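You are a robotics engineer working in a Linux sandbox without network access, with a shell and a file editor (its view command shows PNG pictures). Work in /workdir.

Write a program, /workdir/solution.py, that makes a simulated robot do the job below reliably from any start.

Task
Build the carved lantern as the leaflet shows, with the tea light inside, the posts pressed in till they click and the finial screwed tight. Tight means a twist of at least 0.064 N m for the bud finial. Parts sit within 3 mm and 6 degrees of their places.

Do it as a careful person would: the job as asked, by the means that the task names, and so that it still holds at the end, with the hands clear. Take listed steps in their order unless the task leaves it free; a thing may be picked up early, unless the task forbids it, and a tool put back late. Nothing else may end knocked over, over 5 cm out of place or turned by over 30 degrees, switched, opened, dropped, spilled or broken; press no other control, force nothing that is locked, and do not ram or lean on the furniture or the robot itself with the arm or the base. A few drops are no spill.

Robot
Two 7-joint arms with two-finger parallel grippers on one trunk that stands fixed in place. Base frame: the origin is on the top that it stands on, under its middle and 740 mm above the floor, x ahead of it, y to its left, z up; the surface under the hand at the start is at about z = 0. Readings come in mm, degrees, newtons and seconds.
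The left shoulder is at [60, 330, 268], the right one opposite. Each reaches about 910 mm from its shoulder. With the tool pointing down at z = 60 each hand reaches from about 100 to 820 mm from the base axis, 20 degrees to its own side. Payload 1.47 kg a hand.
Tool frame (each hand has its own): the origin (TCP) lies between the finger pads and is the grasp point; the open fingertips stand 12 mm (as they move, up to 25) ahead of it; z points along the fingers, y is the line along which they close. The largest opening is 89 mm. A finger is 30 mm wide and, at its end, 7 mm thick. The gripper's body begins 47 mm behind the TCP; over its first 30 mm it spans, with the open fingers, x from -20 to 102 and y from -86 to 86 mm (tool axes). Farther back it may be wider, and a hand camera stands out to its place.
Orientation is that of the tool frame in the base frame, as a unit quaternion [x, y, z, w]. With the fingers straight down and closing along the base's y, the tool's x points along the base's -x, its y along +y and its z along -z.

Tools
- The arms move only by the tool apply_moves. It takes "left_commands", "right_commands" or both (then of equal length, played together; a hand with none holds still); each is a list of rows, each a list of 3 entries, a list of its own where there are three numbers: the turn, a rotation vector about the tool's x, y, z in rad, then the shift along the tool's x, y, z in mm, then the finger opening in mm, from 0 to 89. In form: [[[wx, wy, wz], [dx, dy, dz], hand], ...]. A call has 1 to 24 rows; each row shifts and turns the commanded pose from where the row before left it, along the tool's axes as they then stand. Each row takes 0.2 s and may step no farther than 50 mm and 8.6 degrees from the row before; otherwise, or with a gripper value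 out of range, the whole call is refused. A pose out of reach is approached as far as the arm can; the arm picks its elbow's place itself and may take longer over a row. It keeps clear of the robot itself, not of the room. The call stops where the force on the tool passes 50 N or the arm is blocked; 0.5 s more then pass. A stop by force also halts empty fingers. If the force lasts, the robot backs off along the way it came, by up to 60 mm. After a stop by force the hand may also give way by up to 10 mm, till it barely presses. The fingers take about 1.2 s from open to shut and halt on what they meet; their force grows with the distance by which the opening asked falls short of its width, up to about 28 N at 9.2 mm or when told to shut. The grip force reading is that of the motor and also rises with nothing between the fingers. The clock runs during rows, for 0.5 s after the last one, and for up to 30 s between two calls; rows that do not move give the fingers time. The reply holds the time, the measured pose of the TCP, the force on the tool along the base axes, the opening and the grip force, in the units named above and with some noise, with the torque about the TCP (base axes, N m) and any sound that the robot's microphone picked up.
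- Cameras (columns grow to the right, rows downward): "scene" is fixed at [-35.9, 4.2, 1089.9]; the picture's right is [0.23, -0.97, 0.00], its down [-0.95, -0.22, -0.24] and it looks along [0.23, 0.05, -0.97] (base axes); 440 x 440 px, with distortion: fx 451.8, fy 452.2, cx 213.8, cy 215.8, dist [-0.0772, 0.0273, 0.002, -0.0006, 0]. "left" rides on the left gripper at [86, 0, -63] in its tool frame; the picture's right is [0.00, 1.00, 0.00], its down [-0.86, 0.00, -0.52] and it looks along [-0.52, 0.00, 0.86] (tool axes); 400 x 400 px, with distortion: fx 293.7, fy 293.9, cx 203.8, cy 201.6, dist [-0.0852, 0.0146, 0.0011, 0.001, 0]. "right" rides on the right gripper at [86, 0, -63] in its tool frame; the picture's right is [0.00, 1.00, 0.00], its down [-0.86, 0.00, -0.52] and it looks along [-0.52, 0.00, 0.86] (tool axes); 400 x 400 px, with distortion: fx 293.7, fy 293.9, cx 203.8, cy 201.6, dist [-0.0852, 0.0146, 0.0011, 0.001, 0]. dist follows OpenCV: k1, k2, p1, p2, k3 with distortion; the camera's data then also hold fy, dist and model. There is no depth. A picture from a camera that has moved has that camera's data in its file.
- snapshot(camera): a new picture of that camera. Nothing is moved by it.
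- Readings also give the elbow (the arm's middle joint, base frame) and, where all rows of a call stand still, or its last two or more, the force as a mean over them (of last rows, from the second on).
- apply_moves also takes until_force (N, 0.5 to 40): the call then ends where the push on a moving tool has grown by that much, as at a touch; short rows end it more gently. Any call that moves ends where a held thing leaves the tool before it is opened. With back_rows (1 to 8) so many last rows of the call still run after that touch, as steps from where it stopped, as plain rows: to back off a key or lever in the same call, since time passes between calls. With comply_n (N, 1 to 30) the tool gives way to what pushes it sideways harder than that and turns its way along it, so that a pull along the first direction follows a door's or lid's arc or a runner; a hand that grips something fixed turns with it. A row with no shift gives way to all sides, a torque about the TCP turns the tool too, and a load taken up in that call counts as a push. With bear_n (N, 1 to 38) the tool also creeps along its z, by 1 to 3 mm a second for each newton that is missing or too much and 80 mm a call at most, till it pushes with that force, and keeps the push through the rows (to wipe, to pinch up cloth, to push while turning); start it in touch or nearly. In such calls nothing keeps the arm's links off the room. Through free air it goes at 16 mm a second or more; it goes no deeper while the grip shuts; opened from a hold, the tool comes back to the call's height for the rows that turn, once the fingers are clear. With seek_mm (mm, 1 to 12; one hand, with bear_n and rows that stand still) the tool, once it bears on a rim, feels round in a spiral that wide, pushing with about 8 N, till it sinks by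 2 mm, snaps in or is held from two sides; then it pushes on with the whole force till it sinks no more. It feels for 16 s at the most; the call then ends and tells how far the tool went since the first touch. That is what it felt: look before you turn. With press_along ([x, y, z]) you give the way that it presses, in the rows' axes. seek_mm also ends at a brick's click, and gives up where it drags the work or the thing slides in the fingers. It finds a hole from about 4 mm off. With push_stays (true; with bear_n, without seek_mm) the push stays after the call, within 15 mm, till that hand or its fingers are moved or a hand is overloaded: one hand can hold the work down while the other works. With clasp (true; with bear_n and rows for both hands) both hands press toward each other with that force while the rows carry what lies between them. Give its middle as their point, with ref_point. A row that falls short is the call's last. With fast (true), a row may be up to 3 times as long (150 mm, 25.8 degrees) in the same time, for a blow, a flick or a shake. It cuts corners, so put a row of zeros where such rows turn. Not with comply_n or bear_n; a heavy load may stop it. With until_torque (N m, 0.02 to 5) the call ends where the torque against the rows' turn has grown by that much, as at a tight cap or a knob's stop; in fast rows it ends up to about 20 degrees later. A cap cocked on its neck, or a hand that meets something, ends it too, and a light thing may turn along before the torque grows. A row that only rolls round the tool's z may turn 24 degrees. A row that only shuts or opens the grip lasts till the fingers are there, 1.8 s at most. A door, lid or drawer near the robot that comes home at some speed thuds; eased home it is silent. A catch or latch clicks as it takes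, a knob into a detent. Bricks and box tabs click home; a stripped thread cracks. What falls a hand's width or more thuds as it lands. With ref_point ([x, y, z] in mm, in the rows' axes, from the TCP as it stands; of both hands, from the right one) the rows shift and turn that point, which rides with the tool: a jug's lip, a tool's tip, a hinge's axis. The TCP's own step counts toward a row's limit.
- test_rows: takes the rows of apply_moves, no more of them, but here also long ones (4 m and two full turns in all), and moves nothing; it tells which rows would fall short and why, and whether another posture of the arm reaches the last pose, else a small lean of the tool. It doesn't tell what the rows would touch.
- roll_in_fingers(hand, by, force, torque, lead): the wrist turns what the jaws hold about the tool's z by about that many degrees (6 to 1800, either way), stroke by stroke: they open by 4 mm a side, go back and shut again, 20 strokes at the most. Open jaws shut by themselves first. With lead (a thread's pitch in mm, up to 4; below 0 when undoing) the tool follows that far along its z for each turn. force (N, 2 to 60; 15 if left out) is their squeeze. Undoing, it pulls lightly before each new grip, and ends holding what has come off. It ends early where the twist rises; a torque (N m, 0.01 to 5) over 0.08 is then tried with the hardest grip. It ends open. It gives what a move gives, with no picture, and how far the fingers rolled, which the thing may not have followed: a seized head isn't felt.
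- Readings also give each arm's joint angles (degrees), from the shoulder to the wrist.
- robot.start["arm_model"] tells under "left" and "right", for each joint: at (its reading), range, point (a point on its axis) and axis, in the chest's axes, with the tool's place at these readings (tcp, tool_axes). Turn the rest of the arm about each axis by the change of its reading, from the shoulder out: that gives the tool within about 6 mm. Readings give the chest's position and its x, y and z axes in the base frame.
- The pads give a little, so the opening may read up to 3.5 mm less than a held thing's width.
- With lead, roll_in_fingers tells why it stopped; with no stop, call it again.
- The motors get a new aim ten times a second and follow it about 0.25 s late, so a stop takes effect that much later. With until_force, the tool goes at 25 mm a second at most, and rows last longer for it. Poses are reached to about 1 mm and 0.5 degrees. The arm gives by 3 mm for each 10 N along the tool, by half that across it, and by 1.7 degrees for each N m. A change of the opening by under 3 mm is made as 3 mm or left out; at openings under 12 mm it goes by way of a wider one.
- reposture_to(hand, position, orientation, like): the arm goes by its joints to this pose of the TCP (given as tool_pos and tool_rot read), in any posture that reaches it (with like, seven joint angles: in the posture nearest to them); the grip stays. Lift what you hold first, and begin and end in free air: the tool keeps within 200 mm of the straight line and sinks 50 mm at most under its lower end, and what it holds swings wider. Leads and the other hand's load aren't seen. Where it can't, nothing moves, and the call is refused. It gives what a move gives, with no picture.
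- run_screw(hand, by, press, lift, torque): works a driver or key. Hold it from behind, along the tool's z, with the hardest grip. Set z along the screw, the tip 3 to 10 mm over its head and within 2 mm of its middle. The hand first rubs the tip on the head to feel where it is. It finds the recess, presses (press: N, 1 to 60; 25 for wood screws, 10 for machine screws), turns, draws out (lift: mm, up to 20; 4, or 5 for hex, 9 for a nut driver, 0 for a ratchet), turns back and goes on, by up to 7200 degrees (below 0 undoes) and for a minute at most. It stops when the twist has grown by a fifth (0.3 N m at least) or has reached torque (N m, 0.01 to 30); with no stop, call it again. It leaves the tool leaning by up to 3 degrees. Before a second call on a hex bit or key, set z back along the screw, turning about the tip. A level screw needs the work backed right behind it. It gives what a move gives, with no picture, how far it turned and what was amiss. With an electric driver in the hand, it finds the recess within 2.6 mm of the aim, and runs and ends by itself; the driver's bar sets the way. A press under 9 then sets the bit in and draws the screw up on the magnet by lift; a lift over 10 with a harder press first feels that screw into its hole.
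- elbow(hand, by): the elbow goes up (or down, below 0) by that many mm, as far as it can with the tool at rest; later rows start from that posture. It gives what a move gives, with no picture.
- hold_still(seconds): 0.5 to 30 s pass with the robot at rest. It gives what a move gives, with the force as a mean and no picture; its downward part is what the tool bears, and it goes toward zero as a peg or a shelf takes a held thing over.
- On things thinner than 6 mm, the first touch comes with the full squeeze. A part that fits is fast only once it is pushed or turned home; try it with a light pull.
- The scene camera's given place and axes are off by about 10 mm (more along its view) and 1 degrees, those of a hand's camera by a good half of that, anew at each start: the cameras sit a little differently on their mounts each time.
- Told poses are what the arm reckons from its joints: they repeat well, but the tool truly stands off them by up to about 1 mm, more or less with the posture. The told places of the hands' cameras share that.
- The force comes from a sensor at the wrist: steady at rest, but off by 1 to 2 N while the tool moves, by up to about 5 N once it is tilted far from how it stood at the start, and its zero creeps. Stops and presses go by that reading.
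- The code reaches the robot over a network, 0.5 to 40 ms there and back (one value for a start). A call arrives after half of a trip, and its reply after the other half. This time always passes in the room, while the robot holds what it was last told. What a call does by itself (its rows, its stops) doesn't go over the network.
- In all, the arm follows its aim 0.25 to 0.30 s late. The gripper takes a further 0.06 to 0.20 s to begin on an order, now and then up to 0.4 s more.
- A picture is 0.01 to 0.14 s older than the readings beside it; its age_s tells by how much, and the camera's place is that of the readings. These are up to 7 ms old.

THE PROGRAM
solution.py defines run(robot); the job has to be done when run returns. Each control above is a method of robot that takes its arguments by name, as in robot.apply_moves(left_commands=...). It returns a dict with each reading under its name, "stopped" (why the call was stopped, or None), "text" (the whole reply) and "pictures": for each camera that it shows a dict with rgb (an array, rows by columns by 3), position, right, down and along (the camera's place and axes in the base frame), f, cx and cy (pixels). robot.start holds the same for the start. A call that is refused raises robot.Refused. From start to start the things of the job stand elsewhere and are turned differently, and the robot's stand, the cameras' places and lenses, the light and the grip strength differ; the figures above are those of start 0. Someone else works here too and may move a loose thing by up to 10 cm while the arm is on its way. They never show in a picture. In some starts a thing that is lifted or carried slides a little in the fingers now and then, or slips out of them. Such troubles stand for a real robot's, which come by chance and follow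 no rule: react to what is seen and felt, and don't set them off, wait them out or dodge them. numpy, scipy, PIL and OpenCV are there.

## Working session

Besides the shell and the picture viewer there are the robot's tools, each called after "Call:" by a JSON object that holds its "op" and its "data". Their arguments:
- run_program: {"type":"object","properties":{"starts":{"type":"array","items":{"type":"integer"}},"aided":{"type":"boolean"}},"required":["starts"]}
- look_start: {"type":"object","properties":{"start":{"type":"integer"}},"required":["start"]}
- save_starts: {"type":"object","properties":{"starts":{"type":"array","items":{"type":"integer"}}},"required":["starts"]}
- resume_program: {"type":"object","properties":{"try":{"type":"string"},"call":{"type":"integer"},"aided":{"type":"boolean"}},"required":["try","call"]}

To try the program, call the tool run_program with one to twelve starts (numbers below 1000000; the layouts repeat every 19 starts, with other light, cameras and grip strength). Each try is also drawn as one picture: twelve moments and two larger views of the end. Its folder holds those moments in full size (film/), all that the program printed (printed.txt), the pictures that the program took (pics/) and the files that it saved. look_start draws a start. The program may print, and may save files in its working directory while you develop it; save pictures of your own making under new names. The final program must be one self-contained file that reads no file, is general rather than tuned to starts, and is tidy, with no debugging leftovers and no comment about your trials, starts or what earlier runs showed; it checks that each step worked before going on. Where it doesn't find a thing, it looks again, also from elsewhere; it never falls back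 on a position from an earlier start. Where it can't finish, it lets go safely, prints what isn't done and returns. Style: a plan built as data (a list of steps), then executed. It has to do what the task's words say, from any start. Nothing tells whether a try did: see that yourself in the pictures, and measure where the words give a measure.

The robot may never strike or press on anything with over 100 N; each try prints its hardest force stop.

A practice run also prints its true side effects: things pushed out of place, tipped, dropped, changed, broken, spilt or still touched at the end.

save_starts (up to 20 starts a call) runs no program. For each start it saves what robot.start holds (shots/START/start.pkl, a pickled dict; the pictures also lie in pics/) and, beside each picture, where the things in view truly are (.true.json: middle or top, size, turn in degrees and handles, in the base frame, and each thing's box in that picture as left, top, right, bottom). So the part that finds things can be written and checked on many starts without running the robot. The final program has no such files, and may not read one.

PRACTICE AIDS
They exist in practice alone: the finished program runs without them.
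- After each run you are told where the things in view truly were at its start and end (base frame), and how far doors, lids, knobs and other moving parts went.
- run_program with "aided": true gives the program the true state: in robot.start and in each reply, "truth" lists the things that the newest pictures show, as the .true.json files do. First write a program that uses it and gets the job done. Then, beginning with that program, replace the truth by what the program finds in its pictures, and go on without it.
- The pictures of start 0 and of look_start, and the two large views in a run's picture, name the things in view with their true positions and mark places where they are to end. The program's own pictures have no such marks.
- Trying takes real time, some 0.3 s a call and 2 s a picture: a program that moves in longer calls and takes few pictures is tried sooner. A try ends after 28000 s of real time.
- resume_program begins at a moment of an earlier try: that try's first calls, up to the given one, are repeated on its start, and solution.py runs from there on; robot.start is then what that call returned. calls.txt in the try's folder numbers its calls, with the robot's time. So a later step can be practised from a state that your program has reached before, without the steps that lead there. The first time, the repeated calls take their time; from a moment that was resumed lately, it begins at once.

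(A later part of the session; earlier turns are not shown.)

```bash
cd /workdir; cat src/g_bench.py; cat src/e_find.py
```

```text
# ---------------------------------------------------------------- the table with all that is on it

SURVEY_SPOTS = ((200, 10, 50), (400, 90, 0), (400, 360, 0), (260, 520, 0))      # x, y and wrist turn, left hand
OTHER_SPOTS = ((300, 0, -40), (480, 220, 40), (230, 210, -40), (480, 480, -40), (130, 560, 0))
SURVEY_HEIGHT = 470.0

POLE = joined(turned((55, 0), (55, 40), count=12), block((-50, 55), (-35, 35), (0, 85)),
              turned((26, 0), (26, 1200), count=12))
COLUMNS = [moved(turned((58, 0), (58, 330), count=12), at(*axis)) for axis in SHOULDERS.values()]
UNSEEN = [block((-500, 1000), (660 * side, 1500 * side), (0, 270)) for side in (1, -1)]
FIXTURES = joined(POLE, *COLUMNS, *UNSEEN).solids


def lying(middle, height):
    """The pose of a part on its side, with the middle of its axis at that height over the origin."""
    return pose((middle, 0, height), (0, -90, 0))


def racked(rack, part, z):
    return joined(rack, *[moved(part, at(slot, 0, z)) for slot in RACK_SLOTS])


def vacant(places, things):
    """Those of the places at which none of the things stands."""
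    taken = np.array([thing.pose[:3, 3] for thing in things if thing.pose is not None])
    return [place for place in places if norm(taken - place[:3, 3], axis=1).min() > 3]


class Bench:
    """The hands, the things of the job and what is known of their places."""

    def __init__(self, robot):
        readings = dict(robot.start)
        self.hands = [Hand(robot, readings, side) for side in ("left", "right")]
        self.busy = min(self.hands, key=lambda hand: hand.sign * hand.aim[1, 3])
        self.base = Thing("base", joined(BASE, opening(circle(24.5, BASE_TOP, 36))), REDWOOD)
        self.base.seat = np.eye(4)
        self.cup = Thing("cup", CUP, BRASS, 0, (np.eye(4), lying(9, 24)))
        self.light = Thing("tea light", LIGHT, WAX, 0, (np.eye(4), lying(10, 19)))
        self.frame = Thing("top frame", FRAME, REDWOOD)
        self.roof = Thing("roof", ROOF, DARK_WOOD)
        self.finial = Thing("finial", FINIAL, GILT, 0, (lying(22.5, 14.5), np.eye(4)))
        self.post_rack = Thing("post rack", racked(POST_RACK, POST, POST_FOOT), PALE_WOOD, 180)
        self.panel_rack = Thing("panel rack", racked(PANEL_RACK, PANEL, PANEL_FOOT), PALE_WOOD, 180)
        self.posts = [Thing("post", POST, REDWOOD, 90, (lying(POST_LENGTH / 2, 11),), self.post_rack)
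                      for _ in RACK_SLOTS]
        self.panels = [Thing("panel", PANEL, PALE_WOOD, 180, (lying(PANEL_HEIGHT / 2, 3),), self.panel_rack)
                       for _ in RACK_SLOTS]
        self.slots = {}                 # for each rack, the poses of the parts in it
        self.racks = self.post_rack, self.panel_rack
        self.lantern = [self.base]      # the parts that are put together, in their order
        self.things = [self.base, self.frame, self.roof, self.panel_rack, self.post_rack, self.cup, self.light,
                       self.finial, *self.posts, *self.panels]
        self.scenery = []               # bodies for whatever else is on the table
        self.spots = []                 # places where something can be set down
        self.tried = defaultdict(list)  # for each hand, the poses that it has tried in the present step

    def solids(self, *but):
        """The bodies of all things whose places are known, but those named."""
        return [body for thing in self.things if thing.pose is not None and thing not in but
                for body in moved(thing.shape, thing.pose).solids]

    def free_slots(self, thing):
        """The poses at which the thing could stand in its rack."""
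        return vacant([thing.rack.pose @ slot for slot in self.slots.get(thing.rack, ())], self.things)

    def park(self, hand):
        if norm(hand.aim[:3, 3] - hand.home[:3, 3]) > 10:
            hand.go(hand.home, HIGH)
            if not hand.poised(exactly=True):
                hand.unwind(hand.home)

    def other(self, hand):
        return self.hands[hand is self.hands[0]]

    def use(self, hand):
        """Make room for this hand."""
        self.park(self.other(hand))
        self.busy = hand

    def look_down(self, hand, spot, twist=0.0):
        """A picture straight down on a spot of the table, in a list that is empty if the hand can't get there."""
        tool = hand.facing((*spot, 0), hand.outward((*spot, 0)) + twist * hand.sign, 31, SURVEY_HEIGHT)
        self.use(hand)
        return [hand.look()] if hand.visit(tool, HIGH) else []

    def overview(self, spots):
        """Pictures of the whole table, by each hand on its own side."""
        views = []
        for hand in sorted(self.hands, key=lambda h: h is not self.busy):
            for x, y, twist in spots[::-1 if hand.sign * hand.aim[1, 3] > 400 else 1]:
                views += self.look_down(hand, (x, y * hand.sign), twist)
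        return views

    def lookouts(self, spot=None):
        """Sets of pictures in which to look for something: first from around the spot, then all over the table."""
        if spot is not None:
            spot = np.clip(spot, (170, -520), (520, 520))
            hand = min(self.hands, key=lambda h: abs(norm(h.shoulder - spot) - 380) + 1000 * bool(h.load))
            hand.opening, around = 0, at(*spot, 0, hand.outward((*spot, 0)))
            yield [view for turn in (-100, 0, 100)
                   for view in self.look_down(hand, (around @ at(yaw=turn) @ at(125))[:2, 3], 0.6 * turn * hand.sign)]
        for spots in SURVEY_SPOTS, OTHER_SPOTS:
            yield self.overview(spots)

    def spot_in(self, views, thing):
        """The best fit of a loose thing in the views, or None."""
        others = self.solids(thing)
        flat = find(views, thing, thing.rests, others)
        fits = [] if flat is None else [refine(views, thing.shape, flat, (0.01,) * 6, others)]
        for slot in self.free_slots(thing):
            start = search(views, thing.shape, slot, (0, 0, 0, 0, steps(8, 1), 0), others)
            fits.append(refine(views, thing.shape, start, (0.5, 0.5, 0.3, 0.5, 1, 0.5), others))
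        print("flat", [(round(fit.score, 2), fit.count) for fit in fits])  # dev
        if not any(fit.score > 0.75 for fit in fits):
            kin = self.solids(thing, *[other for other in self.things if other.colour is not thing.colour])
            astray = find_astray(views, thing, others, kin + self.scenery + FIXTURES)
            fits += [astray] if astray and not any(thing.matches(fit.pose, astray.pose) for fit in fits) else []
        return max(filter(merit, fits), key=merit, default=None)

    def locate(self, thing, spot=None):
        """Find a loose thing anew, beginning at the spot. What shows far from the spot is looked at again."""
        thing.pose = None
        for views in self.lookouts(spot):
            fit = self.spot_in(views, thing)
            if fit and (spot is None or norm(fit.pose[:2, 3] - spot) > 170):
                fit = self.spot_in(next(self.lookouts(fit.pose[:2, 3])), thing)
            if fit:
                sunk = carry(fit.pose, thing.shape.edges[:, :3])[:, 2].min()
                thing.pose = at(z=-sunk * (sunk < 2)) @ fit.pose
                print("located", thing.name, carry(thing.pose, (0, 0, thing.shape.edges[:, 2].max() / 2)).round(), round(lean_of(thing.pose)), round(fit.score, 2), fit.count)  # dev
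                return
        raise Failed(f"the {thing.name} is nowhere to be seen")

    def locate_lantern(self):
        """Find the lantern anew, near where it stood."""
        parts = self.lantern
        shape = joined(*[moved(part.shape, part.seat) for part in parts])
        for views in self.lookouts(self.base.pose[:2, 3]):
            views = sorted(views, key=lambda view: norm(view.eye - self.base.pose[:3, 3]))[:2]
            others = self.solids(*parts)
            grid = (steps(114, 3), steps(114, 3), 0, 0, 0, steps(45, 3))
            fit = settle(views, shape, search(views[:1], shape, self.base.pose, grid, others), others, 4, 4)
            print("lantern", coords(fit.pose), fit.score, fit.count)  # dev
            if fit.score > 0.5:
                for part in parts:
                    part.pose = fit.pose @ part.seat
                return
        raise Failed("the lantern is nowhere to be seen")

    def find_all(self, things, views, lookouts):
        """Find the things in the views, adding more views for as long as one of them is missing."""
        for more in itertools.chain([[]], lookouts):
            views += more
            for thing in things:
                thing.pose = find(views, thing, thing.rests[:1], self.solids(thing))
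            missing = [thing.name for thing in things if thing.pose is None]
            if not missing:
                return
        raise Failed(f"the {missing[0]} is nowhere to be seen")

    def review(self):
        """Look over the table afresh, for the loose things and for whatever else is on it."""
        views = self.overview(SURVEY_SPOTS)
        for thing in self.things:
            if thing.pose is not None and thing.seat is None and not thing.racked and thing not in self.racks:
                if refine(views, thing.shape, thing.pose, (2,) * 6, self.solids(thing)).score < 0.45:
                    self.locate(thing, thing.pose[:2, 3])
        self.scenery, self.spots = scenery(views, self.solids() + FIXTURES)

    def survey(self):
        """Find the base, calibrate both cameras on it, and find everything else."""
        views, lookouts = [], self.lookouts()
        for thing in self.things:
            thing.pose = None
        self.find_all([self.base], views, lookouts)
        for rack in self.racks:
            rack.pose = find(views, rack, rack.rests, ())
        for hand in sorted(self.hands, key=lambda h: h is not self.busy):
            self.use(hand)
            self.base.pose = calibrate(hand, self.base.pose, self.solids(self.base))
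        self.find_all([self.frame, self.roof, *self.racks, self.cup, self.light, self.finial], views, lookouts)
        for rack, shape, parts, z in ((self.post_rack, POST_RACK, self.posts, POST_FOOT),
                                      (self.panel_rack, PANEL_RACK, self.panels, PANEL_FOOT)):
            rack.pose = settle(views, rack.shape, rack.pose, self.solids(rack), 3, 2).pose
            rack.shape, self.slots[rack] = shape, [at(slot, 0, z) for slot in RACK_SLOTS]
            for part, slot in zip(parts, self.slots[rack]):
                part.pose, part.racked = rack.pose @ slot, True
        self.scenery, self.spots = scenery(views, self.solids() + FIXTURES)


# ---------------------------------------------------------------- finding things on the table

# Colours as log(red / green), log(blue / green) and log(green), each less that of the table.
REDWOOD, DARK_WOOD, PALE_WOOD = (0.55, -0.07, 0.0), (0.34, 0.07, -0.35), (0.29, -0.12, 0.3)
BRASS, GILT, WAX = (0.36, -0.92, 0.1), (0.37, -0.6, 0.4), (0.12, 0.12, 0.85)
MAT = (0.37, 0.35, 0.55)
COLOUR_SPREAD, GLINT_SPREAD = (0.1, 0.16, 0.45), (0.17, 0.35, 0.75)        # the second takes in the brass's reflections
TABLE_CHROMA = (-0.05, -0.23)

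LEAFLET_SECTION = ((0, 0), (134, 268), (200, 268), (200, 0))      # x from its foot, and z
CLUTTER_HEIGHT = 28.0

CELL = 3.0
CELLS = np.stack(np.meshgrid(np.arange(30, 720, CELL), steps(690, CELL), indexing="ij"), axis=-1)


class Thing:
    """Something on the table. pose is None while its place is unknown."""

    def __init__(self, name, shape, colour=None, symmetry=90, rests=(np.eye(4),), rack=None):
        self.name, self.shape, self.colour = name, shape, colour
        self.symmetry = symmetry        # the turn about its axis after which it looks the same; 0 if round
        self.rests = rests              # the ways in which it can lie on the table, the usual one first
        self.rack = rack                # the rack that is made for it
        self.racked = False             # whether it stands in that rack
        self.pose = None
        self.seat = None                # its pose on the base, once it is part of the lantern

    def alike(self, frame):
        """The poses in which it looks the same as in this one."""
        return [frame @ at(yaw=yaw) for yaw in range(0, 360, self.symmetry or 15)]

    def matches(self, frame, other):
        """Whether it looks about the same in the two poses."""
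        return any(norm(coords(inv(other) @ same) / (8, 8, 8, 12, 12, 12)) < 1 for same in self.alike(frame))

    def period(self, rest):
        """The turn on the table after which it looks the same in that rest."""
        return self.symmetry if abs(rest[2, 2]) > 0.999 else 360


def cells_in(view, z):
    """The pixels at which the view shows level z over the table's cells, and which cells it shows."""
    points = np.dstack([CELLS, np.full(CELLS.shape[:2], z)])
    pixels = view.project(points).astype(np.float32)
    seen = view.inside(pixels)
    seen[seen] = ~view.hidden(points[seen], view.fingers, 2)
    return pixels, seen


@functools.lru_cache(32)
def tints(view):
    """The colour of each pixel, less that of the table."""
    red, green, blue = cv2.split(np.log(cv2.blur(view.rgb, (2, 2)) + 6))
    colours = cv2.merge([red - green, blue - green, green])
    pixels, seen = cells_in(view, 0)
    samples, table = cv2.remap(colours, pixels, None, cv2.INTER_LINEAR)[seen], np.r_[TABLE_CHROMA, 0]
    for radius in (0.17, 0.12, 0.08, 0.08):
        bare = norm(samples[:, :2] - table[:2], axis=1) < radius
        table = np.median(samples[bare], axis=0) if bare.any() else table
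    return colours - table.astype(np.float32)


def overhead(view, z):
    """The colours that the view shows at level z over the table's cells, and which cells it shows."""
    pixels, seen = cells_in(view, z)
    return cv2.remap(tints(view), pixels, None, cv2.INTER_LINEAR), seen


def likeness(colours, thing, spread=COLOUR_SPREAD):
    return np.exp(-0.5 * (((colours - thing.colour) / spread) ** 2).sum(axis=-1))


def stencil(shape):
    """A filter that responds to a patch with the shape's outline."""
    outline = shape.edges[:, 1::-1] / CELL
    half = int(np.abs(outline).max()) + 6
    inner = np.zeros((2 * half + 1,) * 2, np.uint8)
    cv2.fillConvexPoly(inner, cv2.convexHull(np.rint(16 * (outline + half)).astype(np.int32)), 1, shift=4)
    ring = cv2.dilate(inner, np.ones((9, 9))) - cv2.dilate(inner, np.ones((3, 3)))
    return (inner / inner.sum() - 0.7 * ring / ring.sum()).astype(np.float32)


def patches(view, thing, rest):
    """Poses at which a patch has the thing's colour and outline, each with the strength of that match."""
    shape = moved(thing.shape, rest)
    colours, seen = overhead(view, min(22.0, 0.8 * shape.edges[:, 2].max()))
    alike = seen * likeness(colours, thing)
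    if alike.max() < 0.5:
        return
    period = thing.period(rest)
    yaws = np.arange(0, max(1, min(period, 180)), 10)
    responses = np.stack([cv2.filter2D(alike, -1, stencil(moved(shape, at(yaw=yaw)))) for yaw in yaws])
    best = responses.max(axis=0)
    for _ in range(3):
        cell = np.unravel_index(best.argmax(), best.shape)
        if best[cell] < 0.17:
            return
        for yaw in np.arange(yaws[responses[:, cell[0], cell[1]].argmax()], max(period, 1), 180):
            yield at(*CELLS[cell], 0, yaw), best[cell]
        best = best * (norm(CELLS - CELLS[cell], axis=2) > 45)


def settle(views, shape, spot, others, reach, turn):
    """Fit a shape that stands level near the spot; it may be off by reach and by turn."""
    grid = (steps(reach, max(1.5, reach / 7)),) * 2 + (0, 0, 0, steps(turn, max(2, turn / 5)))
    spot = search(views, shape, spot, grid, others)
    return refine(views, shape, spot, (4, 4, 0, 0, 0, 4 if turn else 0), others)


def find(views, thing, rests, others):
    """The pose at which the views agree best that the thing lies in one of these rests, or None."""
    poses, scores = [], []
    for view, rest in itertools.product(views, rests):
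        shape = moved(thing.shape, rest)
        turn = 1000 / norm(shape.edges[:, :2], axis=1).max() if thing.period(rest) else 0
        for spot, strength in patches(view, thing, rest):
            fit = settle([view], shape, spot, others, 12, turn)
            points = carry(fit.pose, shape.edges[:, :3])
            shown = view.inside(view.project(points)).mean() * (clearance(points, others) > -6)
            poses.append(fit.pose @ rest)
            scores.append(fit.score * shown * min(1.0, 0.4 + strength) * (fit.count > 15))
    if max(scores, default=0) < 0.5:
        return None
    poses, scores = np.array(poses), np.array(scores)
    alike = (norm(poses[:, None, :3, 3] - poses[:, :3, 3], axis=2) < 25) & (poses[:, :3, 2] @ poses[:, :3, 2].T > 0.9)
    votes = (alike @ scores ** 4 + scores ** 4) * (scores >= 0.5)
    print("find", thing.name, coords(poses[votes.argmax()]), scores[votes.argmax()].round(2), votes.max().round(2), (votes * ~alike[votes.argmax()]).max().round(2))  # dev
    return poses[votes.argmax()]


def skin(shape, rng, count=200):
    """Points spread over the shape's surface, and its normals there."""
    points = rng.uniform(shape.edges[:, :3].min(axis=0) - 1, shape.edges[:, :3].max(axis=0) + 1, (100 * count, 3))
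    gaps = [points @ planes[:, :3].T + planes[:, 3] for planes in shape.solids]
    heights = np.array([gap.max(axis=1) for gap in gaps])
    normals = np.array([planes[gap.argmax(axis=1), :3] for planes, gap in zip(shape.solids, gaps)])
    chosen = np.flatnonzero(np.abs(heights.min(axis=0) - 0.4) < 0.4)[:count]
    return points[chosen], normals[heights.argmin(axis=0)[chosen], chosen]


def odds(view, thing, others, backdrop):
    """Two maps of the picture: the odds, from 1 to -1, that it shows the thing; and the height of what is known."""
    value = 4 * likeness(tints(view), thing, GLINT_SPREAD if thing.colour is BRASS else COLOUR_SPREAD) - 1
    ground = view.on_level(np.indices(value.shape).T[::2, ::2], 0)
    known, vague = (cv2.resize(view.depth(ground, solids).reshape(np.array(value.shape) // 2), value.shape,
                               interpolation=cv2.INTER_NEAREST) for solids in (others + view.fingers, backdrop))
    value = np.minimum(value, np.select([vague > 0, known > 0], [0.1, 0.6], 1))
    return cv2.GaussianBlur(value, (0, 0), 1.0), known * view.eye[2]


def silhouettes(views, maps, points, normals, rng):
    """Poses, in any orientation, at which a skin round the origin gathers the most odds from the maps."""
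    def gathered(frames):
        turn, total = np.swapaxes(frames[..., :3, :3], -1, -2), 0
        world, facing = points @ turn + frames[..., None, :3, 3], normals @ turn
        for view, (values, levels) in zip(views, maps):
            pixels, ray = view.project(world), view.eye - frames[..., None, :3, 3]
            columns, rows = np.moveaxis(np.rint(pixels).astype(int).clip(0, len(values) - 1), -1, 0)
            area = np.einsum("...k,...k", facing, ray / norm(ray, axis=-1, keepdims=True) ** 3).clip(min=0)
            shown = view.inside(pixels) & (world[..., 2] > levels[rows, columns] - 2)
            total += (values[rows, columns] * shown * area).sum(axis=-1)
        return total

    seeds = [view.on_level(rng.choice(np.argwhere(values.T > 0.35), 1200), rng.uniform(10, 200, (1200, 1)))
             for view, (values, _) in zip(views, maps) if values.max() > 0.35]
    if not seeds:
        return []
    frames = poses_of(np.c_[np.vstack(seeds), Rotation.random(1200 * len(seeds), rng).as_rotvec(degrees=True)])
    frames = frames[np.argsort(-gathered(frames))[:40]]
    spread = np.r_[3 * [0.4 * norm(points, axis=1).max()], 40, 40, 40]
    for scale in np.geomspace(1, 0.05, 16):
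        changes = rng.normal(size=(len(frames), 50, 6)) * spread * scale * np.linspace(0, 1, 50)[:, None]
        tries = frames[:, None] @ poses_of(changes)
        frames = tries[np.arange(len(frames)), gathered(tries).argmax(axis=1)]
    print("   gathered", 1e4 * np.sort(gathered(frames))[::-4])  # dev
    return frames[np.argsort(-gathered(frames))]


def find_astray(views, thing, others, backdrop):
    """The best fit of a thing that may lie anyhow, on the table or on something else; or None."""
    shape, turns, rng = thing.shape, bool(thing.symmetry), np.random.default_rng(0)
    points, normals = skin(shape, rng)
    middle, size = points.mean(axis=0) * (0, 0, 1), norm(np.ptp(points, axis=0))
    tilts = steps(min(16, 900 / size), min(8, 450 / size))
    spins = steps(45, 15) if np.ptp(points[:, :2]) < 30 else tilts

    def fitted(start, tips):
        tilt, turn = tilts if tips else 0, spins if turns else 0
        grid = (steps(6, 3), steps(6, 3), steps(6 if tips else 21, 3), tilt, tilt, turn)
        fit = refine(views, shape, search(views, shape, start, grid, others, middle),
                     (5, 5, 5, 6 * tips, 6 * tips, 6 * turns), others, middle)
        edges = carry(fit.pose, shape.edges[:, :3])
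        gap = min(clearance(edges, others, 40), edges[:, 2].min())
        print("   astray", carry(start, middle).round(), round(lean_of(start)), "->", carry(fit.pose, middle).round(), round(lean_of(fit.pose)), round(fit.score, 2), fit.count, round(gap))  # dev
        return fit._replace(count=fit.count * (-15 < gap < CLUTTER_HEIGHT) * (0.85 if tips else 1))

    def distinct(frames, count):
        """The first few of the frames that differ, each also turned over."""
        starts = []
        for frame in frames:
            if len(starts) < 2 * count and not any(thing.matches(frame @ pose(-middle), other) for other in starts):
                starts += [frame @ flip @ pose(-middle) for flip in (np.eye(4), DOWN)]
        return starts

    frames = silhouettes(views, [odds(view, thing, others, backdrop) for view in views], points - middle, normals, rng)
    level = [at(*frame[:3, 3], yaw_of(frame)) for frame in frames]
    fits = [fitted(start, True) for start in distinct(frames, 6)]
    fits += [fitted(start, False) for start in distinct(level, 3)]
    return max(fits, key=merit, default=None)


def merit(fit):
    return fit.score ** 2 * fit.count * (fit.score > 0.45)


def share(views, test):
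    """For each of the table's cells, the share of the views that show it in a colour which passes the test."""
    looks = [overhead(view, 0) for view in views]
    return sum(seen & test(colours) for colours, seen in looks) / np.maximum(sum(seen for _, seen in looks), 1)


def tinted(chroma, darkest, brightest):
    return lambda c: (norm(c[..., :2] - chroma, axis=2) < 0.2) & (darkest < c[..., 2]) & (c[..., 2] < brightest)


def scenery(views, known):
    """Bodies for the wall, tents for the leaflets and low blocks for other clutter; and some bare spots."""
    bare = cv2.morphologyEx(np.uint8(share(views, tinted((0, 0), -9, 0.6)) > 0), cv2.MORPH_CLOSE, np.ones((3, 3)))
    roomy = CELL * cv2.distanceTransform(bare, cv2.DIST_L2, 3) > 50
    roomy &= (np.abs(CELLS[..., 0] - 340) < 190) & (np.abs(CELLS[..., 1]) < 520)
    paper = share(views, tinted(WAX[:2], 0.35, 9))
    unknown = (bare == 0) & (share(views, tinted(MAT[:2], -9, 9)) == 0) & (np.abs(CELLS[..., 0] - 370) < 260)
    for planes, z in itertools.product(known, (10, 30)):
        unknown &= (CELLS @ planes[:, :2].T + z * planes[:, 2] + planes[:, 3]).max(axis=2) > 12
    count, labels = cv2.connectedComponents(cv2.morphologyEx(np.uint8(unknown), cv2.MORPH_OPEN, np.ones((3, 3))))
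    wall = CELLS[bare.mean(axis=1) > 0.2, :, 0].max(initial=FRONT)
    bodies = block((wall, 2000), (-2000, 2000), (0, 2000)).solids
    for blob in (labels == label for label in range(1, count)):
        if paper[blob].mean() > 0.4 and blob.sum() > 150:
            cells = CELLS[blob | (cv2.dilate(np.uint8(blob), np.ones((5, 13))) > 0) & (paper > 0.9)]
            (foot, right), (_, left) = cells.min(axis=0) - 2, cells.max(axis=0) + 2
            bodies += solid([(foot + x, y, z) for x, z in LEAFLET_SECTION for y in (right, left)]).solids
        elif blob.sum() > 14:
            cells = CELLS[cv2.dilate(np.uint8(blob), np.ones((5, 5))) > 0]
            bodies += solid([np.c_[cells, np.full(len(cells), z)] for z in (0, CLUTTER_HEIGHT)]).solids
    return bodies, list(CELLS[::10, ::10][roomy[::10, ::10]])
```

```bash
cd /workdir; cat src/h_job.py
```

```text
# ---------------------------------------------------------------- handling the parts

# pose: the tool in the thing's frame; opening: of the fingers before they shut; width: of what they then hold;
# back: how far behind the grip the hand pauses for a look; leeway: by how much the width may differ;
# lean: how the thing is tipped when it is stood on its foot, to rock upright as the fingers open.
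Grip = namedtuple("Grip", "pose opening width back leeway lean", defaults=[4.0, np.eye(4)])

# How a part goes into a seat. entry: how far above its seat it can first meet a rim; inside: the height under
# which it is past that rim; forces: with which it is lowered home, one after the other; standoff: how far the hand
# stands back to look past the part.
Entry = namedtuple("Entry", "entry inside forces standoff")

# grips: by which a part is put into one of the seats on its support; spare: further grips, for turning it over;
# under: grips of its underside; rough: grips in which it may turn, good only for getting it out of a cramped place.
Fitting = namedtuple("Fitting", "grips seats entry spare under rough", defaults=[[], [], []])

# A hand takes the thing from the pose start by the grip, and puts it at the pose goal.
Carry = namedtuple("Carry", "hand thing grip start goal final")

# Sideways offsets with which a part is offered to its place, one for each attempt.
OFFERS = ((0, 0), (0, 0), (0.8, 0), (0, 0.8), (-0.8, 0), (0, -0.8), (1.5, 1.5), (-1.5, -1.5), (1.5, -1.5), (-1.5, 1.5))
SLIDE_ROOM = 42.0       # kept free under a held part between two looks, as it may slide down in the fingers
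SEATED = 2.2            # a part stands no higher than this above its seat
RACKING = Entry(18, 10, (4,), 0)
DETOUR = 6.0            # the cost of setting a part down on its way
AWKWARD = 30.0          # a cost at which it is worth looking for such a detour
PASSING = (400, 0, 360) # where one hand passes a part to the other
FINISHED = joined(block((-62, 62), (-62, 62), (0, 148)), moved(ROOF, at(z=140.5)))      # the lantern's bulk


def leaning(place, grip):
    """How a thing is tipped when it is set down at that place by that grip."""
    return grip.lean if lean_of(place) < 45 else np.eye(4)


class Handling(Bench):
    """Reaching for things, taking them and putting them somewhere."""

    # ------------------------------------------------------------ room and reach

    def room(self, points, solids, limit=25.0):
        """The least distance, up to the limit, from the points to the solids, the robot's stand and the scenery."""
        return clearance(points, solids + FIXTURES + self.scenery, limit)

    def strain(self, hand, tool, opening):
        """How awkward it is for the arm to come down to this pose of the tool; infinite where it can't."""
        if tool[2, 2] > -0.45 or (hand_points(round(opening)) @ tool[2, :3]).min() + tool[2, 3] < 0.8:
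            return math.inf
        if not hand.can_hold(tool):
            return math.inf
        posture, across = hand.posture(tool), max(-hand.sign * tool[1, 3] - 120, 0)
        tried = sum(norm(coords(inv(tool) @ other) / (10, 10, 10, 25, 25, 25)) < 1 for other in self.tried[hand.side])
        return ((posture.joints[6] / 120) ** 4 + (posture.joints[4] / 60) ** 2 + (posture.span / 450) ** 4
                + (FOLDED / posture.span) ** 4 + (max(25 - hand.elbow_room(tool), 0) / 8) ** 2
                + lean_of(tool @ DOWN) / 8 * (1 + across / 120) + 3 * tried)

    def squeeze(self, hand, tool, opening, solids):
        """How tight it is for the hand to come down to this pose; infinite where it would touch something."""
        points, arm = carry(tool, hand_points(round(opening))), hand.arm(tool)
        arm_room = min(self.room(arm, solids, 60.0), arm[:, 2].min())
        if arm_room < 8:
            return math.inf
        shifts = (0, 0, 0), (0, 0, 30), (0, 0, 90), -55 * tool[:3, 2]
        room = self.room(np.vstack([points + shift for shift in shifts]), solids, 20.0)
        return ((20 - room) / 8) ** 2 + ((60 - arm_room) / 15) ** 2 if room > 3 else math.inf

    def approach(self, hand, thing, place, hold, opening, solids, standoff=0.0):
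        """The least cost of having the thing at that place and the tool at hold in its frame; and its pose for that."""
        least, best = math.inf, None
        options = [(self.strain(hand, frame @ hold, opening), frame) for frame in thing.alike(place)]
        for cost, frame in sorted(options, key=lambda option: option[0]):
            if cost < least:
                cost += self.squeeze(hand, frame @ hold, opening, solids)
                cost += norm(off_columns(thing.shape, frame @ hold @ at(-standoff) @ inv(hold))) / 10
            if cost < least:
                least, best = cost, frame
        return least, best

    # ------------------------------------------------------------ planning a carry

    def stops(self, thing, rests):
        """Poses at which the thing can be set down: in its rack, or in these rests on open spots of the table."""
        solids, chosen, start = self.solids(thing), [], (self.busy.aim if thing.pose is None else thing.pose)[:2, 3]

        def openness(spot):
            room = self.room(np.array([(*spot, z) for z in (5.0, 60.0, 120.0)]), solids, 110.0)
            return room + min(norm(spot - self.base.pose[:2, 3]) - 240, 0) - 0.1 * norm(spot - start)

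        for spot in sorted(self.spots, key=openness, reverse=True):
            if len(chosen) < 10 and all(norm(spot - other) > 100 for other in chosen):
                chosen.append(spot)
        places = [at(*spot, 0, yaw) @ rest for spot in chosen for rest in rests
                  for yaw in range(0, max(thing.period(rest), 1), 30)]
        places = [place for place in places if self.room(carry(place, thing.shape.edges[:, :3]), solids) > 20]
        return places + self.free_slots(thing)

    def crowding(self, thing, place):
        """How much the thing, put there, would be in the way of picking up the others."""
        return sum((110 / max(30.0, norm(other.pose[:2, 3] - place[:2, 3]))) ** 4 for other in self.things
                   if other is not thing and other.pose is not None and other not in self.racks and not other.racked)

    def plan(self, things, fitting, goals):
        """The first carry of the easiest way to bring one of the things, all of a kind, to one of the goals.

        Where no single carry does that well, the thing is set down on the way, up to three times.
        """
        ways = [(hand, grip) for hand in self.hands for grip in fitting.grips + fitting.spare]

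        def table(places, cell):
            """For each place and each way, the cost and the thing's pose."""
            cells = [cell(place, hand, grip) for place in places for hand, grip in ways]
            return np.reshape([cost for cost, _ in cells], (-1, len(ways))), [frame for _, frame in cells]

        def pick(thing, hand, grip):
            if thing is self.busy.load:
                return (0 if hand is self.busy and grip is hand.hold else math.inf), None
            cost, frame = self.approach(hand, thing, thing.pose, grip.pose, grip.opening, self.solids(thing))
            return cost + 0.5 * (hand is not self.busy), frame

        def seat(place, hand, grip):
            if not any(grip is other for other in fitting.grips):
                return math.inf, None
            return self.approach(hand, thing, place, grip.pose, grip.width + 16, solids, fitting.entry.standoff)

        def stop(place, hand, grip):
            return self.approach(hand, thing, place, leaning(place, grip) @ grip.pose, grip.opening, solids + finished)

        things = [self.busy.load] if self.busy.load else things
        picks, starts = table(things, pick)
        thing = things[picks.min(axis=1).argmin()]
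        solids, finished = self.solids(thing), moved(FINISHED, self.base.pose).solids
        ends, frames = table(goals, seat)
        upright = [rest for rest in thing.rests if lean_of(rest) < 45]
        for rests, rounds in (upright, 1), (thing.rests, 3):
            if (picks.min(axis=0) + ends.min(axis=0)).min() > AWKWARD and picks.min() < math.inf:
                places = self.stops(thing, rests)
                costs, poses = table(places, stop)
                extra = DETOUR + np.array([self.crowding(thing, place) for place in places])
                for _ in range(rounds):
                    onward = extra + (costs + ends.min(axis=0)).min(axis=1)
                    ends, frames = np.vstack([ends, costs + onward[:, None]]), frames + poses
        totals = picks.min(axis=0) + ends.min(axis=0)
        if totals.min() == math.inf:
            raise NoWay(f"there is no way to carry the {thing.name}")
        way = totals.argmin()
        first, last = picks[:, way].argmin(), ends[:, way].argmin()
        hand, grip = ways[way]
        print("plan", thing.name, hand.side, totals.min().round(2), "load" if self.busy.load else hand.posture(starts[first * len(ways) + way] @ grip.pose).joints.round(), hand.posture(frames[last * len(ways) + way] @ leaning(frames[last * len(ways) + way], grip) @ grip.pose).joints.round())  # dev
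        return Carry(hand, things[first], grip, starts[first * len(ways) + way], frames[last * len(ways) + way],
                     last < len(goals))

    def plan_aside(self, thing, grips):
        """The easiest carry that takes the thing, by one of the grips, to where it can be set down."""
        def cost(grip):
            solids = self.solids(thing)
            costs = [self.approach(hand, thing, thing.pose, grip.pose, grip.opening, solids)[0] for hand in self.hands]
            return min(costs) + 3 * grip.leeway

        grips = [self.busy.hold] if self.busy.load else sorted(grips, key=cost)[:4]
        return self.plan([thing], Fitting(grips, [], RACKING), self.stops(thing, thing.rests))._replace(final=False)

    def travel(self, hand, goal):
        """Take the hand to the goal, over everything that is on the table."""
        solids = self.solids()
        tallest = max(carry(t.pose, t.shape.edges[:, :3])[:, 2].max() for t in self.things if t.pose is not None)
        hang = max(tool[2, 3] - points(tool)[:, 2].min()
                   for tool in (hand.aim, goal) for points in (hand.outline, hand.arm))
        for height in tallest + hang + (SLIDE_ROOM if hand.load else 25) + np.array([0, 45, 105]):
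            poses = [tool for tool in hand.across(goal, height) if tool[2, 3] > height - 1]
            if all(self.room(points(tool), solids) > 10 for tool in poses for points in (hand.outline, hand.arm)):
                break
        hand.go(goal, height, exactly=self.room(hand.arm(goal), solids, 80.0) < 80)

    # ------------------------------------------------------------ looking

    def cover(self, hand, view, *but):
        """The solids that may hide something in the view."""
        load = moved(hand.load.shape, view.tool @ hand.held).solids if hand.load else []
        return self.solids(*but) + load

    def sight(self, hand, view, things, reach):
        """Fit things that stand together to the view and correct their poses. Returns how far off they were."""
        lead = things[0]
        spot = at(*carry(lead.pose, lead.shape.edges[:, :3]).mean(axis=0)[:2])
        shape = joined(*[moved(thing.shape, inv(spot) @ thing.pose) for thing in things])
        turns = lead.symmetry or lean_of(lead.pose) > 30
        grid = (steps(reach, 1.5), steps(reach, 1.5), 0, 0, 0, steps(reach, 1.5) if turns else 0)
        print("sight", lead.name, end="")  # dev
        fit = follow([view], shape, spot, (0.8, 0.8, 0.3, 0, 0, 0.5 * bool(turns)), grid,
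                     self.cover(hand, view, *things))
        if fit.score < 0.33 and not lead.racked:
            raise Moved(lead)
        if fit.count < 15 or lead.racked and fit.score < 0.6:       # a part may lean in its rack
            return 0.0
        for thing in things:
            thing.pose = fit.pose @ inv(spot) @ thing.pose
        return norm(fit.pose[:2, 3] - spot[:2, 3]) + 0.3 * abs(yaw_of(fit.pose))

    def sight_load(self, hand, view):
        """Fit the held thing to the view: it may have slid and tipped between the fingers. Returns how far it slid."""
        shape, turns = moved(hand.load.shape, hand.held), bool(hand.load.symmetry)
        slack = np.array([0.5, 0.3, 0.4, 0.2 * turns, 0.3 * turns, 0.3 * turns])
        overlap = fingertip(hand.width) - shape.edges[:, 2].min()
        best = refine([view], shape, view.tool, slack)
        print("load", coords(inv(view.tool) @ best.pose), round(best.score, 2), best.count)  # dev
        for tips, slide in itertools.product(range(1 + turns), np.arange(0, min(overlap, SLIDE_ROOM + 10), 13)):
            start = view.tool @ pose(slide * unit(view.tool[2, :3] * (-1, 0, -1)))
            start = search([view], shape, start, (steps(5, 1), 0, steps(8, 1), 0, steps(18 * tips, 1.5), 0))
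            fit = refine([view], shape, start, np.maximum(slack, (3, 0, 3, 0, 3 * tips, 0)))
            if better(fit, best, 0.1 * tips):
                best = fit
                print("   slide", slide, coords(inv(view.tool) @ fit.pose), round(fit.score, 2), fit.count)  # dev
        change = inv(view.tool) @ best.pose
        hand.held = change @ hand.held
        return norm(change[:3, 3])

    def rise(self, hand, thing):
        """How far above its pose the thing shows; infinite if it doesn't show there."""
        view = hand.look()
        print("rise", thing.name, end="")  # dev
        fit = follow([view], thing.shape, thing.pose, (0.6, 0.6, 1, 0, 0, 0.5 * bool(thing.symmetry)),
                     (0, 0, np.arange(-2.0, SLIDE_ROOM), 0, 0, 0), self.cover(hand, view, thing))
        return fit.pose[2, 3] - thing.pose[2, 3] if fit.score > 0.33 else math.inf

    # ------------------------------------------------------------ taking and placing

    def take(self, hand, thing, grip):
        """Pick the thing up."""
        hand.opening, reach = grip.opening, 1.5 if thing.racked else 6
        self.tried[hand.side].append(thing.pose @ grip.pose)
        self.travel(hand, thing.pose @ grip.pose @ at(z=-grip.back))
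        if self.sight(hand, hand.look(), [thing], reach) > 6:
            raise Moved(thing)
        goal = thing.pose @ grip.pose
        hand.line(goal @ at(z=8 - grip.back))
        try:
            if hand.ease(goal, 5, 8) or self.sight(hand, hand.look(), [thing], reach) > 3:
                raise Moved(thing)
            hand.grip(0)
            if abs(hand.width - grip.width) > grip.leeway:
                hand.grip(grip.opening)
                raise Moved(thing)
        except Moved:
            hand.line(goal @ at(z=-grip.back))
            raise
        x, _, z, _, pitch, _ = coords(inv(hand.tool) @ thing.pose @ grip.pose)      # the pads take up the rest
        if not thing.racked:
            self.spots.append(carry(thing.pose, thing.shape.edges[:, :3]).mean(axis=0)[:2])
        hand.load, hand.hold, hand.held = thing, grip, pose((x, 0, z), (0, pitch, 0)) @ inv(grip.pose)
        thing.pose, thing.racked = None, False
        hand.heard = ""
        free = hand.feasible(hand.lifted(5))
        hand.move(hand.straight(free, 8) + hand.straight(at(z=20) @ free, 8, free))

    def offer(self, hand, support, seat, way):
        """Lower the held part into its seat on the support, the first of some things that stand together.

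        Returns the height above the seat at which it stopped.
        """
        def tool_for(height, offset=(0, 0), standoff=0.0):
            tool = support[0].pose @ seat @ at(*offset, height) @ inv(hand.held)
            return hand.feasible(tool @ at(-standoff)) if standoff else tool

        def height():
            print("  at", coords(inv(support[0].pose @ seat) @ hand.tool @ hand.held))  # dev
            return (inv(support[0].pose @ seat) @ hand.tool @ hand.held)[2, 3]

        def look(reach):
            view = hand.look()
            self.sight_load(hand, view)
            self.sight(hand, view, support, reach)

        clear = way.entry + (25 if way.standoff else SLIDE_ROOM)
        self.tried[hand.side].append(tool_for(0))
        self.travel(hand, tool_for(clear, standoff=way.standoff))
        look(9)
        for number, offset in enumerate(OFFERS):
            if not way.standoff:
                hand.ease(tool_for(way.entry + 7), 4)
                look(3)
            elif number:
                hand.line(tool_for(clear), 12)
                hand.line(tool_for(clear, standoff=way.standoff), 25)
                look(3)
            hand.line(tool_for(clear if way.standoff else way.entry + 7, offset), 12)
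            print("offer", offset)  # dev
            if not hand.ease(tool_for(way.entry + 2, offset), 4):
                if not hand.ease(tool_for(way.inside - 3, offset), 3, 1.0):
                    break
            if self.sight_load(hand, hand.look()) < 2:
                if height() > way.inside:
                    hand.bear(5)
                if height() > way.inside:
                    hand.bear(5, seek_mm=2)
            if height() < way.inside:
                break
            hand.line(hand.lifted(6))
        else:
            raise Failed(f"the {hand.load.name} does not go into its place")
        for force in way.forces:
            hand.lower(max(height(), 0) + 25, force, 3.0)
            if height() < SEATED:
                break
        return height()

    def let_go(self, hand, opening):
        hand.load.pose, hand.load = hand.tool @ hand.held, None
        hand.grip(opening)

    def set_down(self, hand, goal):
        """Set the held thing down, in its rack or on the table, and see that it stays there."""
        thing, rack, lean = hand.load, hand.load.rack, leaning(goal, hand.hold)
        racking = bool(rack) and lean_of(goal) < 45

        def tool_for(height):
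            return at(z=height) @ goal @ lean @ inv(hand.held)

        if racking:
            self.offer(hand, [rack], inv(rack.pose) @ goal, RACKING)
        else:
            self.tried[hand.side].append(tool_for(0))
            self.travel(hand, tool_for(SLIDE_ROOM))
            self.sight_load(hand, hand.look())
            if not hand.ease(tool_for(4), 4):
                hand.lower(20, 2, 1.0)
        print("set down", coords(inv(goal) @ hand.tool @ hand.held @ inv(lean)))  # dev
        if hand.tool[2, 3] > tool_for(25)[2, 3]:
            hand.line(hand.lifted(SLIDE_ROOM), 15)
            raise Failed(f"something is in the way of setting the {thing.name} down")
        self.let_go(hand, hand.hold.opening)
        thing.pose = goal if racking else placed(goal, (*(thing.pose @ inv(lean))[:2, 3], goal[2, 3]))
        thing.racked = racking
        hand.line(hand.aim @ at(z=-hand.hold.back), 10)
        self.sight(hand, hand.look(), [thing], 1.5 if racking else 6)

    def turn_over(self, thing, fitting):
        """Take an upturned thing by its underside, and pass it to the other hand."""
        if not self.busy.load:
            solids = self.solids(thing)
            options = [(*self.approach(hand, thing, thing.pose, grip.pose, grip.opening, solids), hand, grip)
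                       for hand in self.hands for grip in fitting.under]
            cost, start, hand, grip = min(options, key=lambda option: option[0])
            if cost == math.inf:
                raise NoWay(f"there is no way to take the {thing.name}")
            self.use(hand)
            thing.pose = start
            self.take(hand, thing, grip)
        giver, taker, grip = self.busy, self.other(self.busy), fitting.grips[0]
        goals = [frame @ inv(giver.held) for frame in thing.alike(pose(PASSING, (90 * giver.sign, 0, 0)))]
        giver.go(min(goals, key=giver.bent), HIGH + giver.hang, exactly=True)
        self.sight_load(giver, giver.look())
        fingers = moved(finger_shape(giver.width), giver.tool).solids
        goals = [frame @ grip.pose for frame in thing.alike(giver.tool @ giver.held)]
        goal = min(goals, key=lambda tool: taker.bent(tool)
                   - 30 * clearance(carry(tool, hand_points(grip.opening)), fingers, 8.0))
        taker.opening = grip.opening
        taker.go(goal @ at(z=-110), HIGH)
        taker.line(goal @ at(z=-35))
        taker.ease(goal, 4)
        taker.grip(0)
        if abs(taker.width - grip.width) > grip.leeway:
            taker.grip(grip.opening)
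            taker.line(goal @ at(z=-110))
            raise Blocked(f"the {taker.side} hand did not get hold of the {thing.name}")
        taker.load, taker.hold, taker.held = thing, grip, inv(taker.tool) @ goal @ inv(grip.pose)
        giver.load, self.busy = None, taker
        giver.grip(giver.hold.opening)
        giver.line(giver.aim @ at(z=-80))
        self.park(giver)
        taker.go(tool_at(PASSING, taker.outward(PASSING)), HIGH + taker.hang)

    def fetch(self, parts, fitting, goals, ready_only=False):
        """Take one of the parts in a grip that fits one of the goals. Returns that last carry, still to be done."""
        for _ in range(5):
            for part in parts:
                if part.pose is None and part is not self.busy.load:
                    self.locate(part)
            try:
                move = self.plan(parts, fitting, goals)
            except NoWay:
                load = self.busy.load
                if fitting.under and lean_of(DOWN @ self.busy.held if load else parts[0].pose) > 90:
                    with contextlib.suppress(NoWay):
                        self.turn_over(parts[0], fitting)
                        continue
                if not (fitting.rough or load):
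                    raise
                move = self.plan_aside(load or parts[0], fitting.rough)
            if move.final and ready_only:
                return move
            self.use(move.hand)
            if move.hand.load is None:
                move.thing.pose = move.start
                self.take(move.hand, move.thing, move.grip)
            if move.final:
                return move
            self.set_down(move.hand, move.goal)
            if fitting.under:       # seen edge-on, it may have been taken the wrong way up
                self.locate(move.thing, move.goal[:2, 3])
        raise NoWay(f"the {parts[0].name} does not come to lie well")
```

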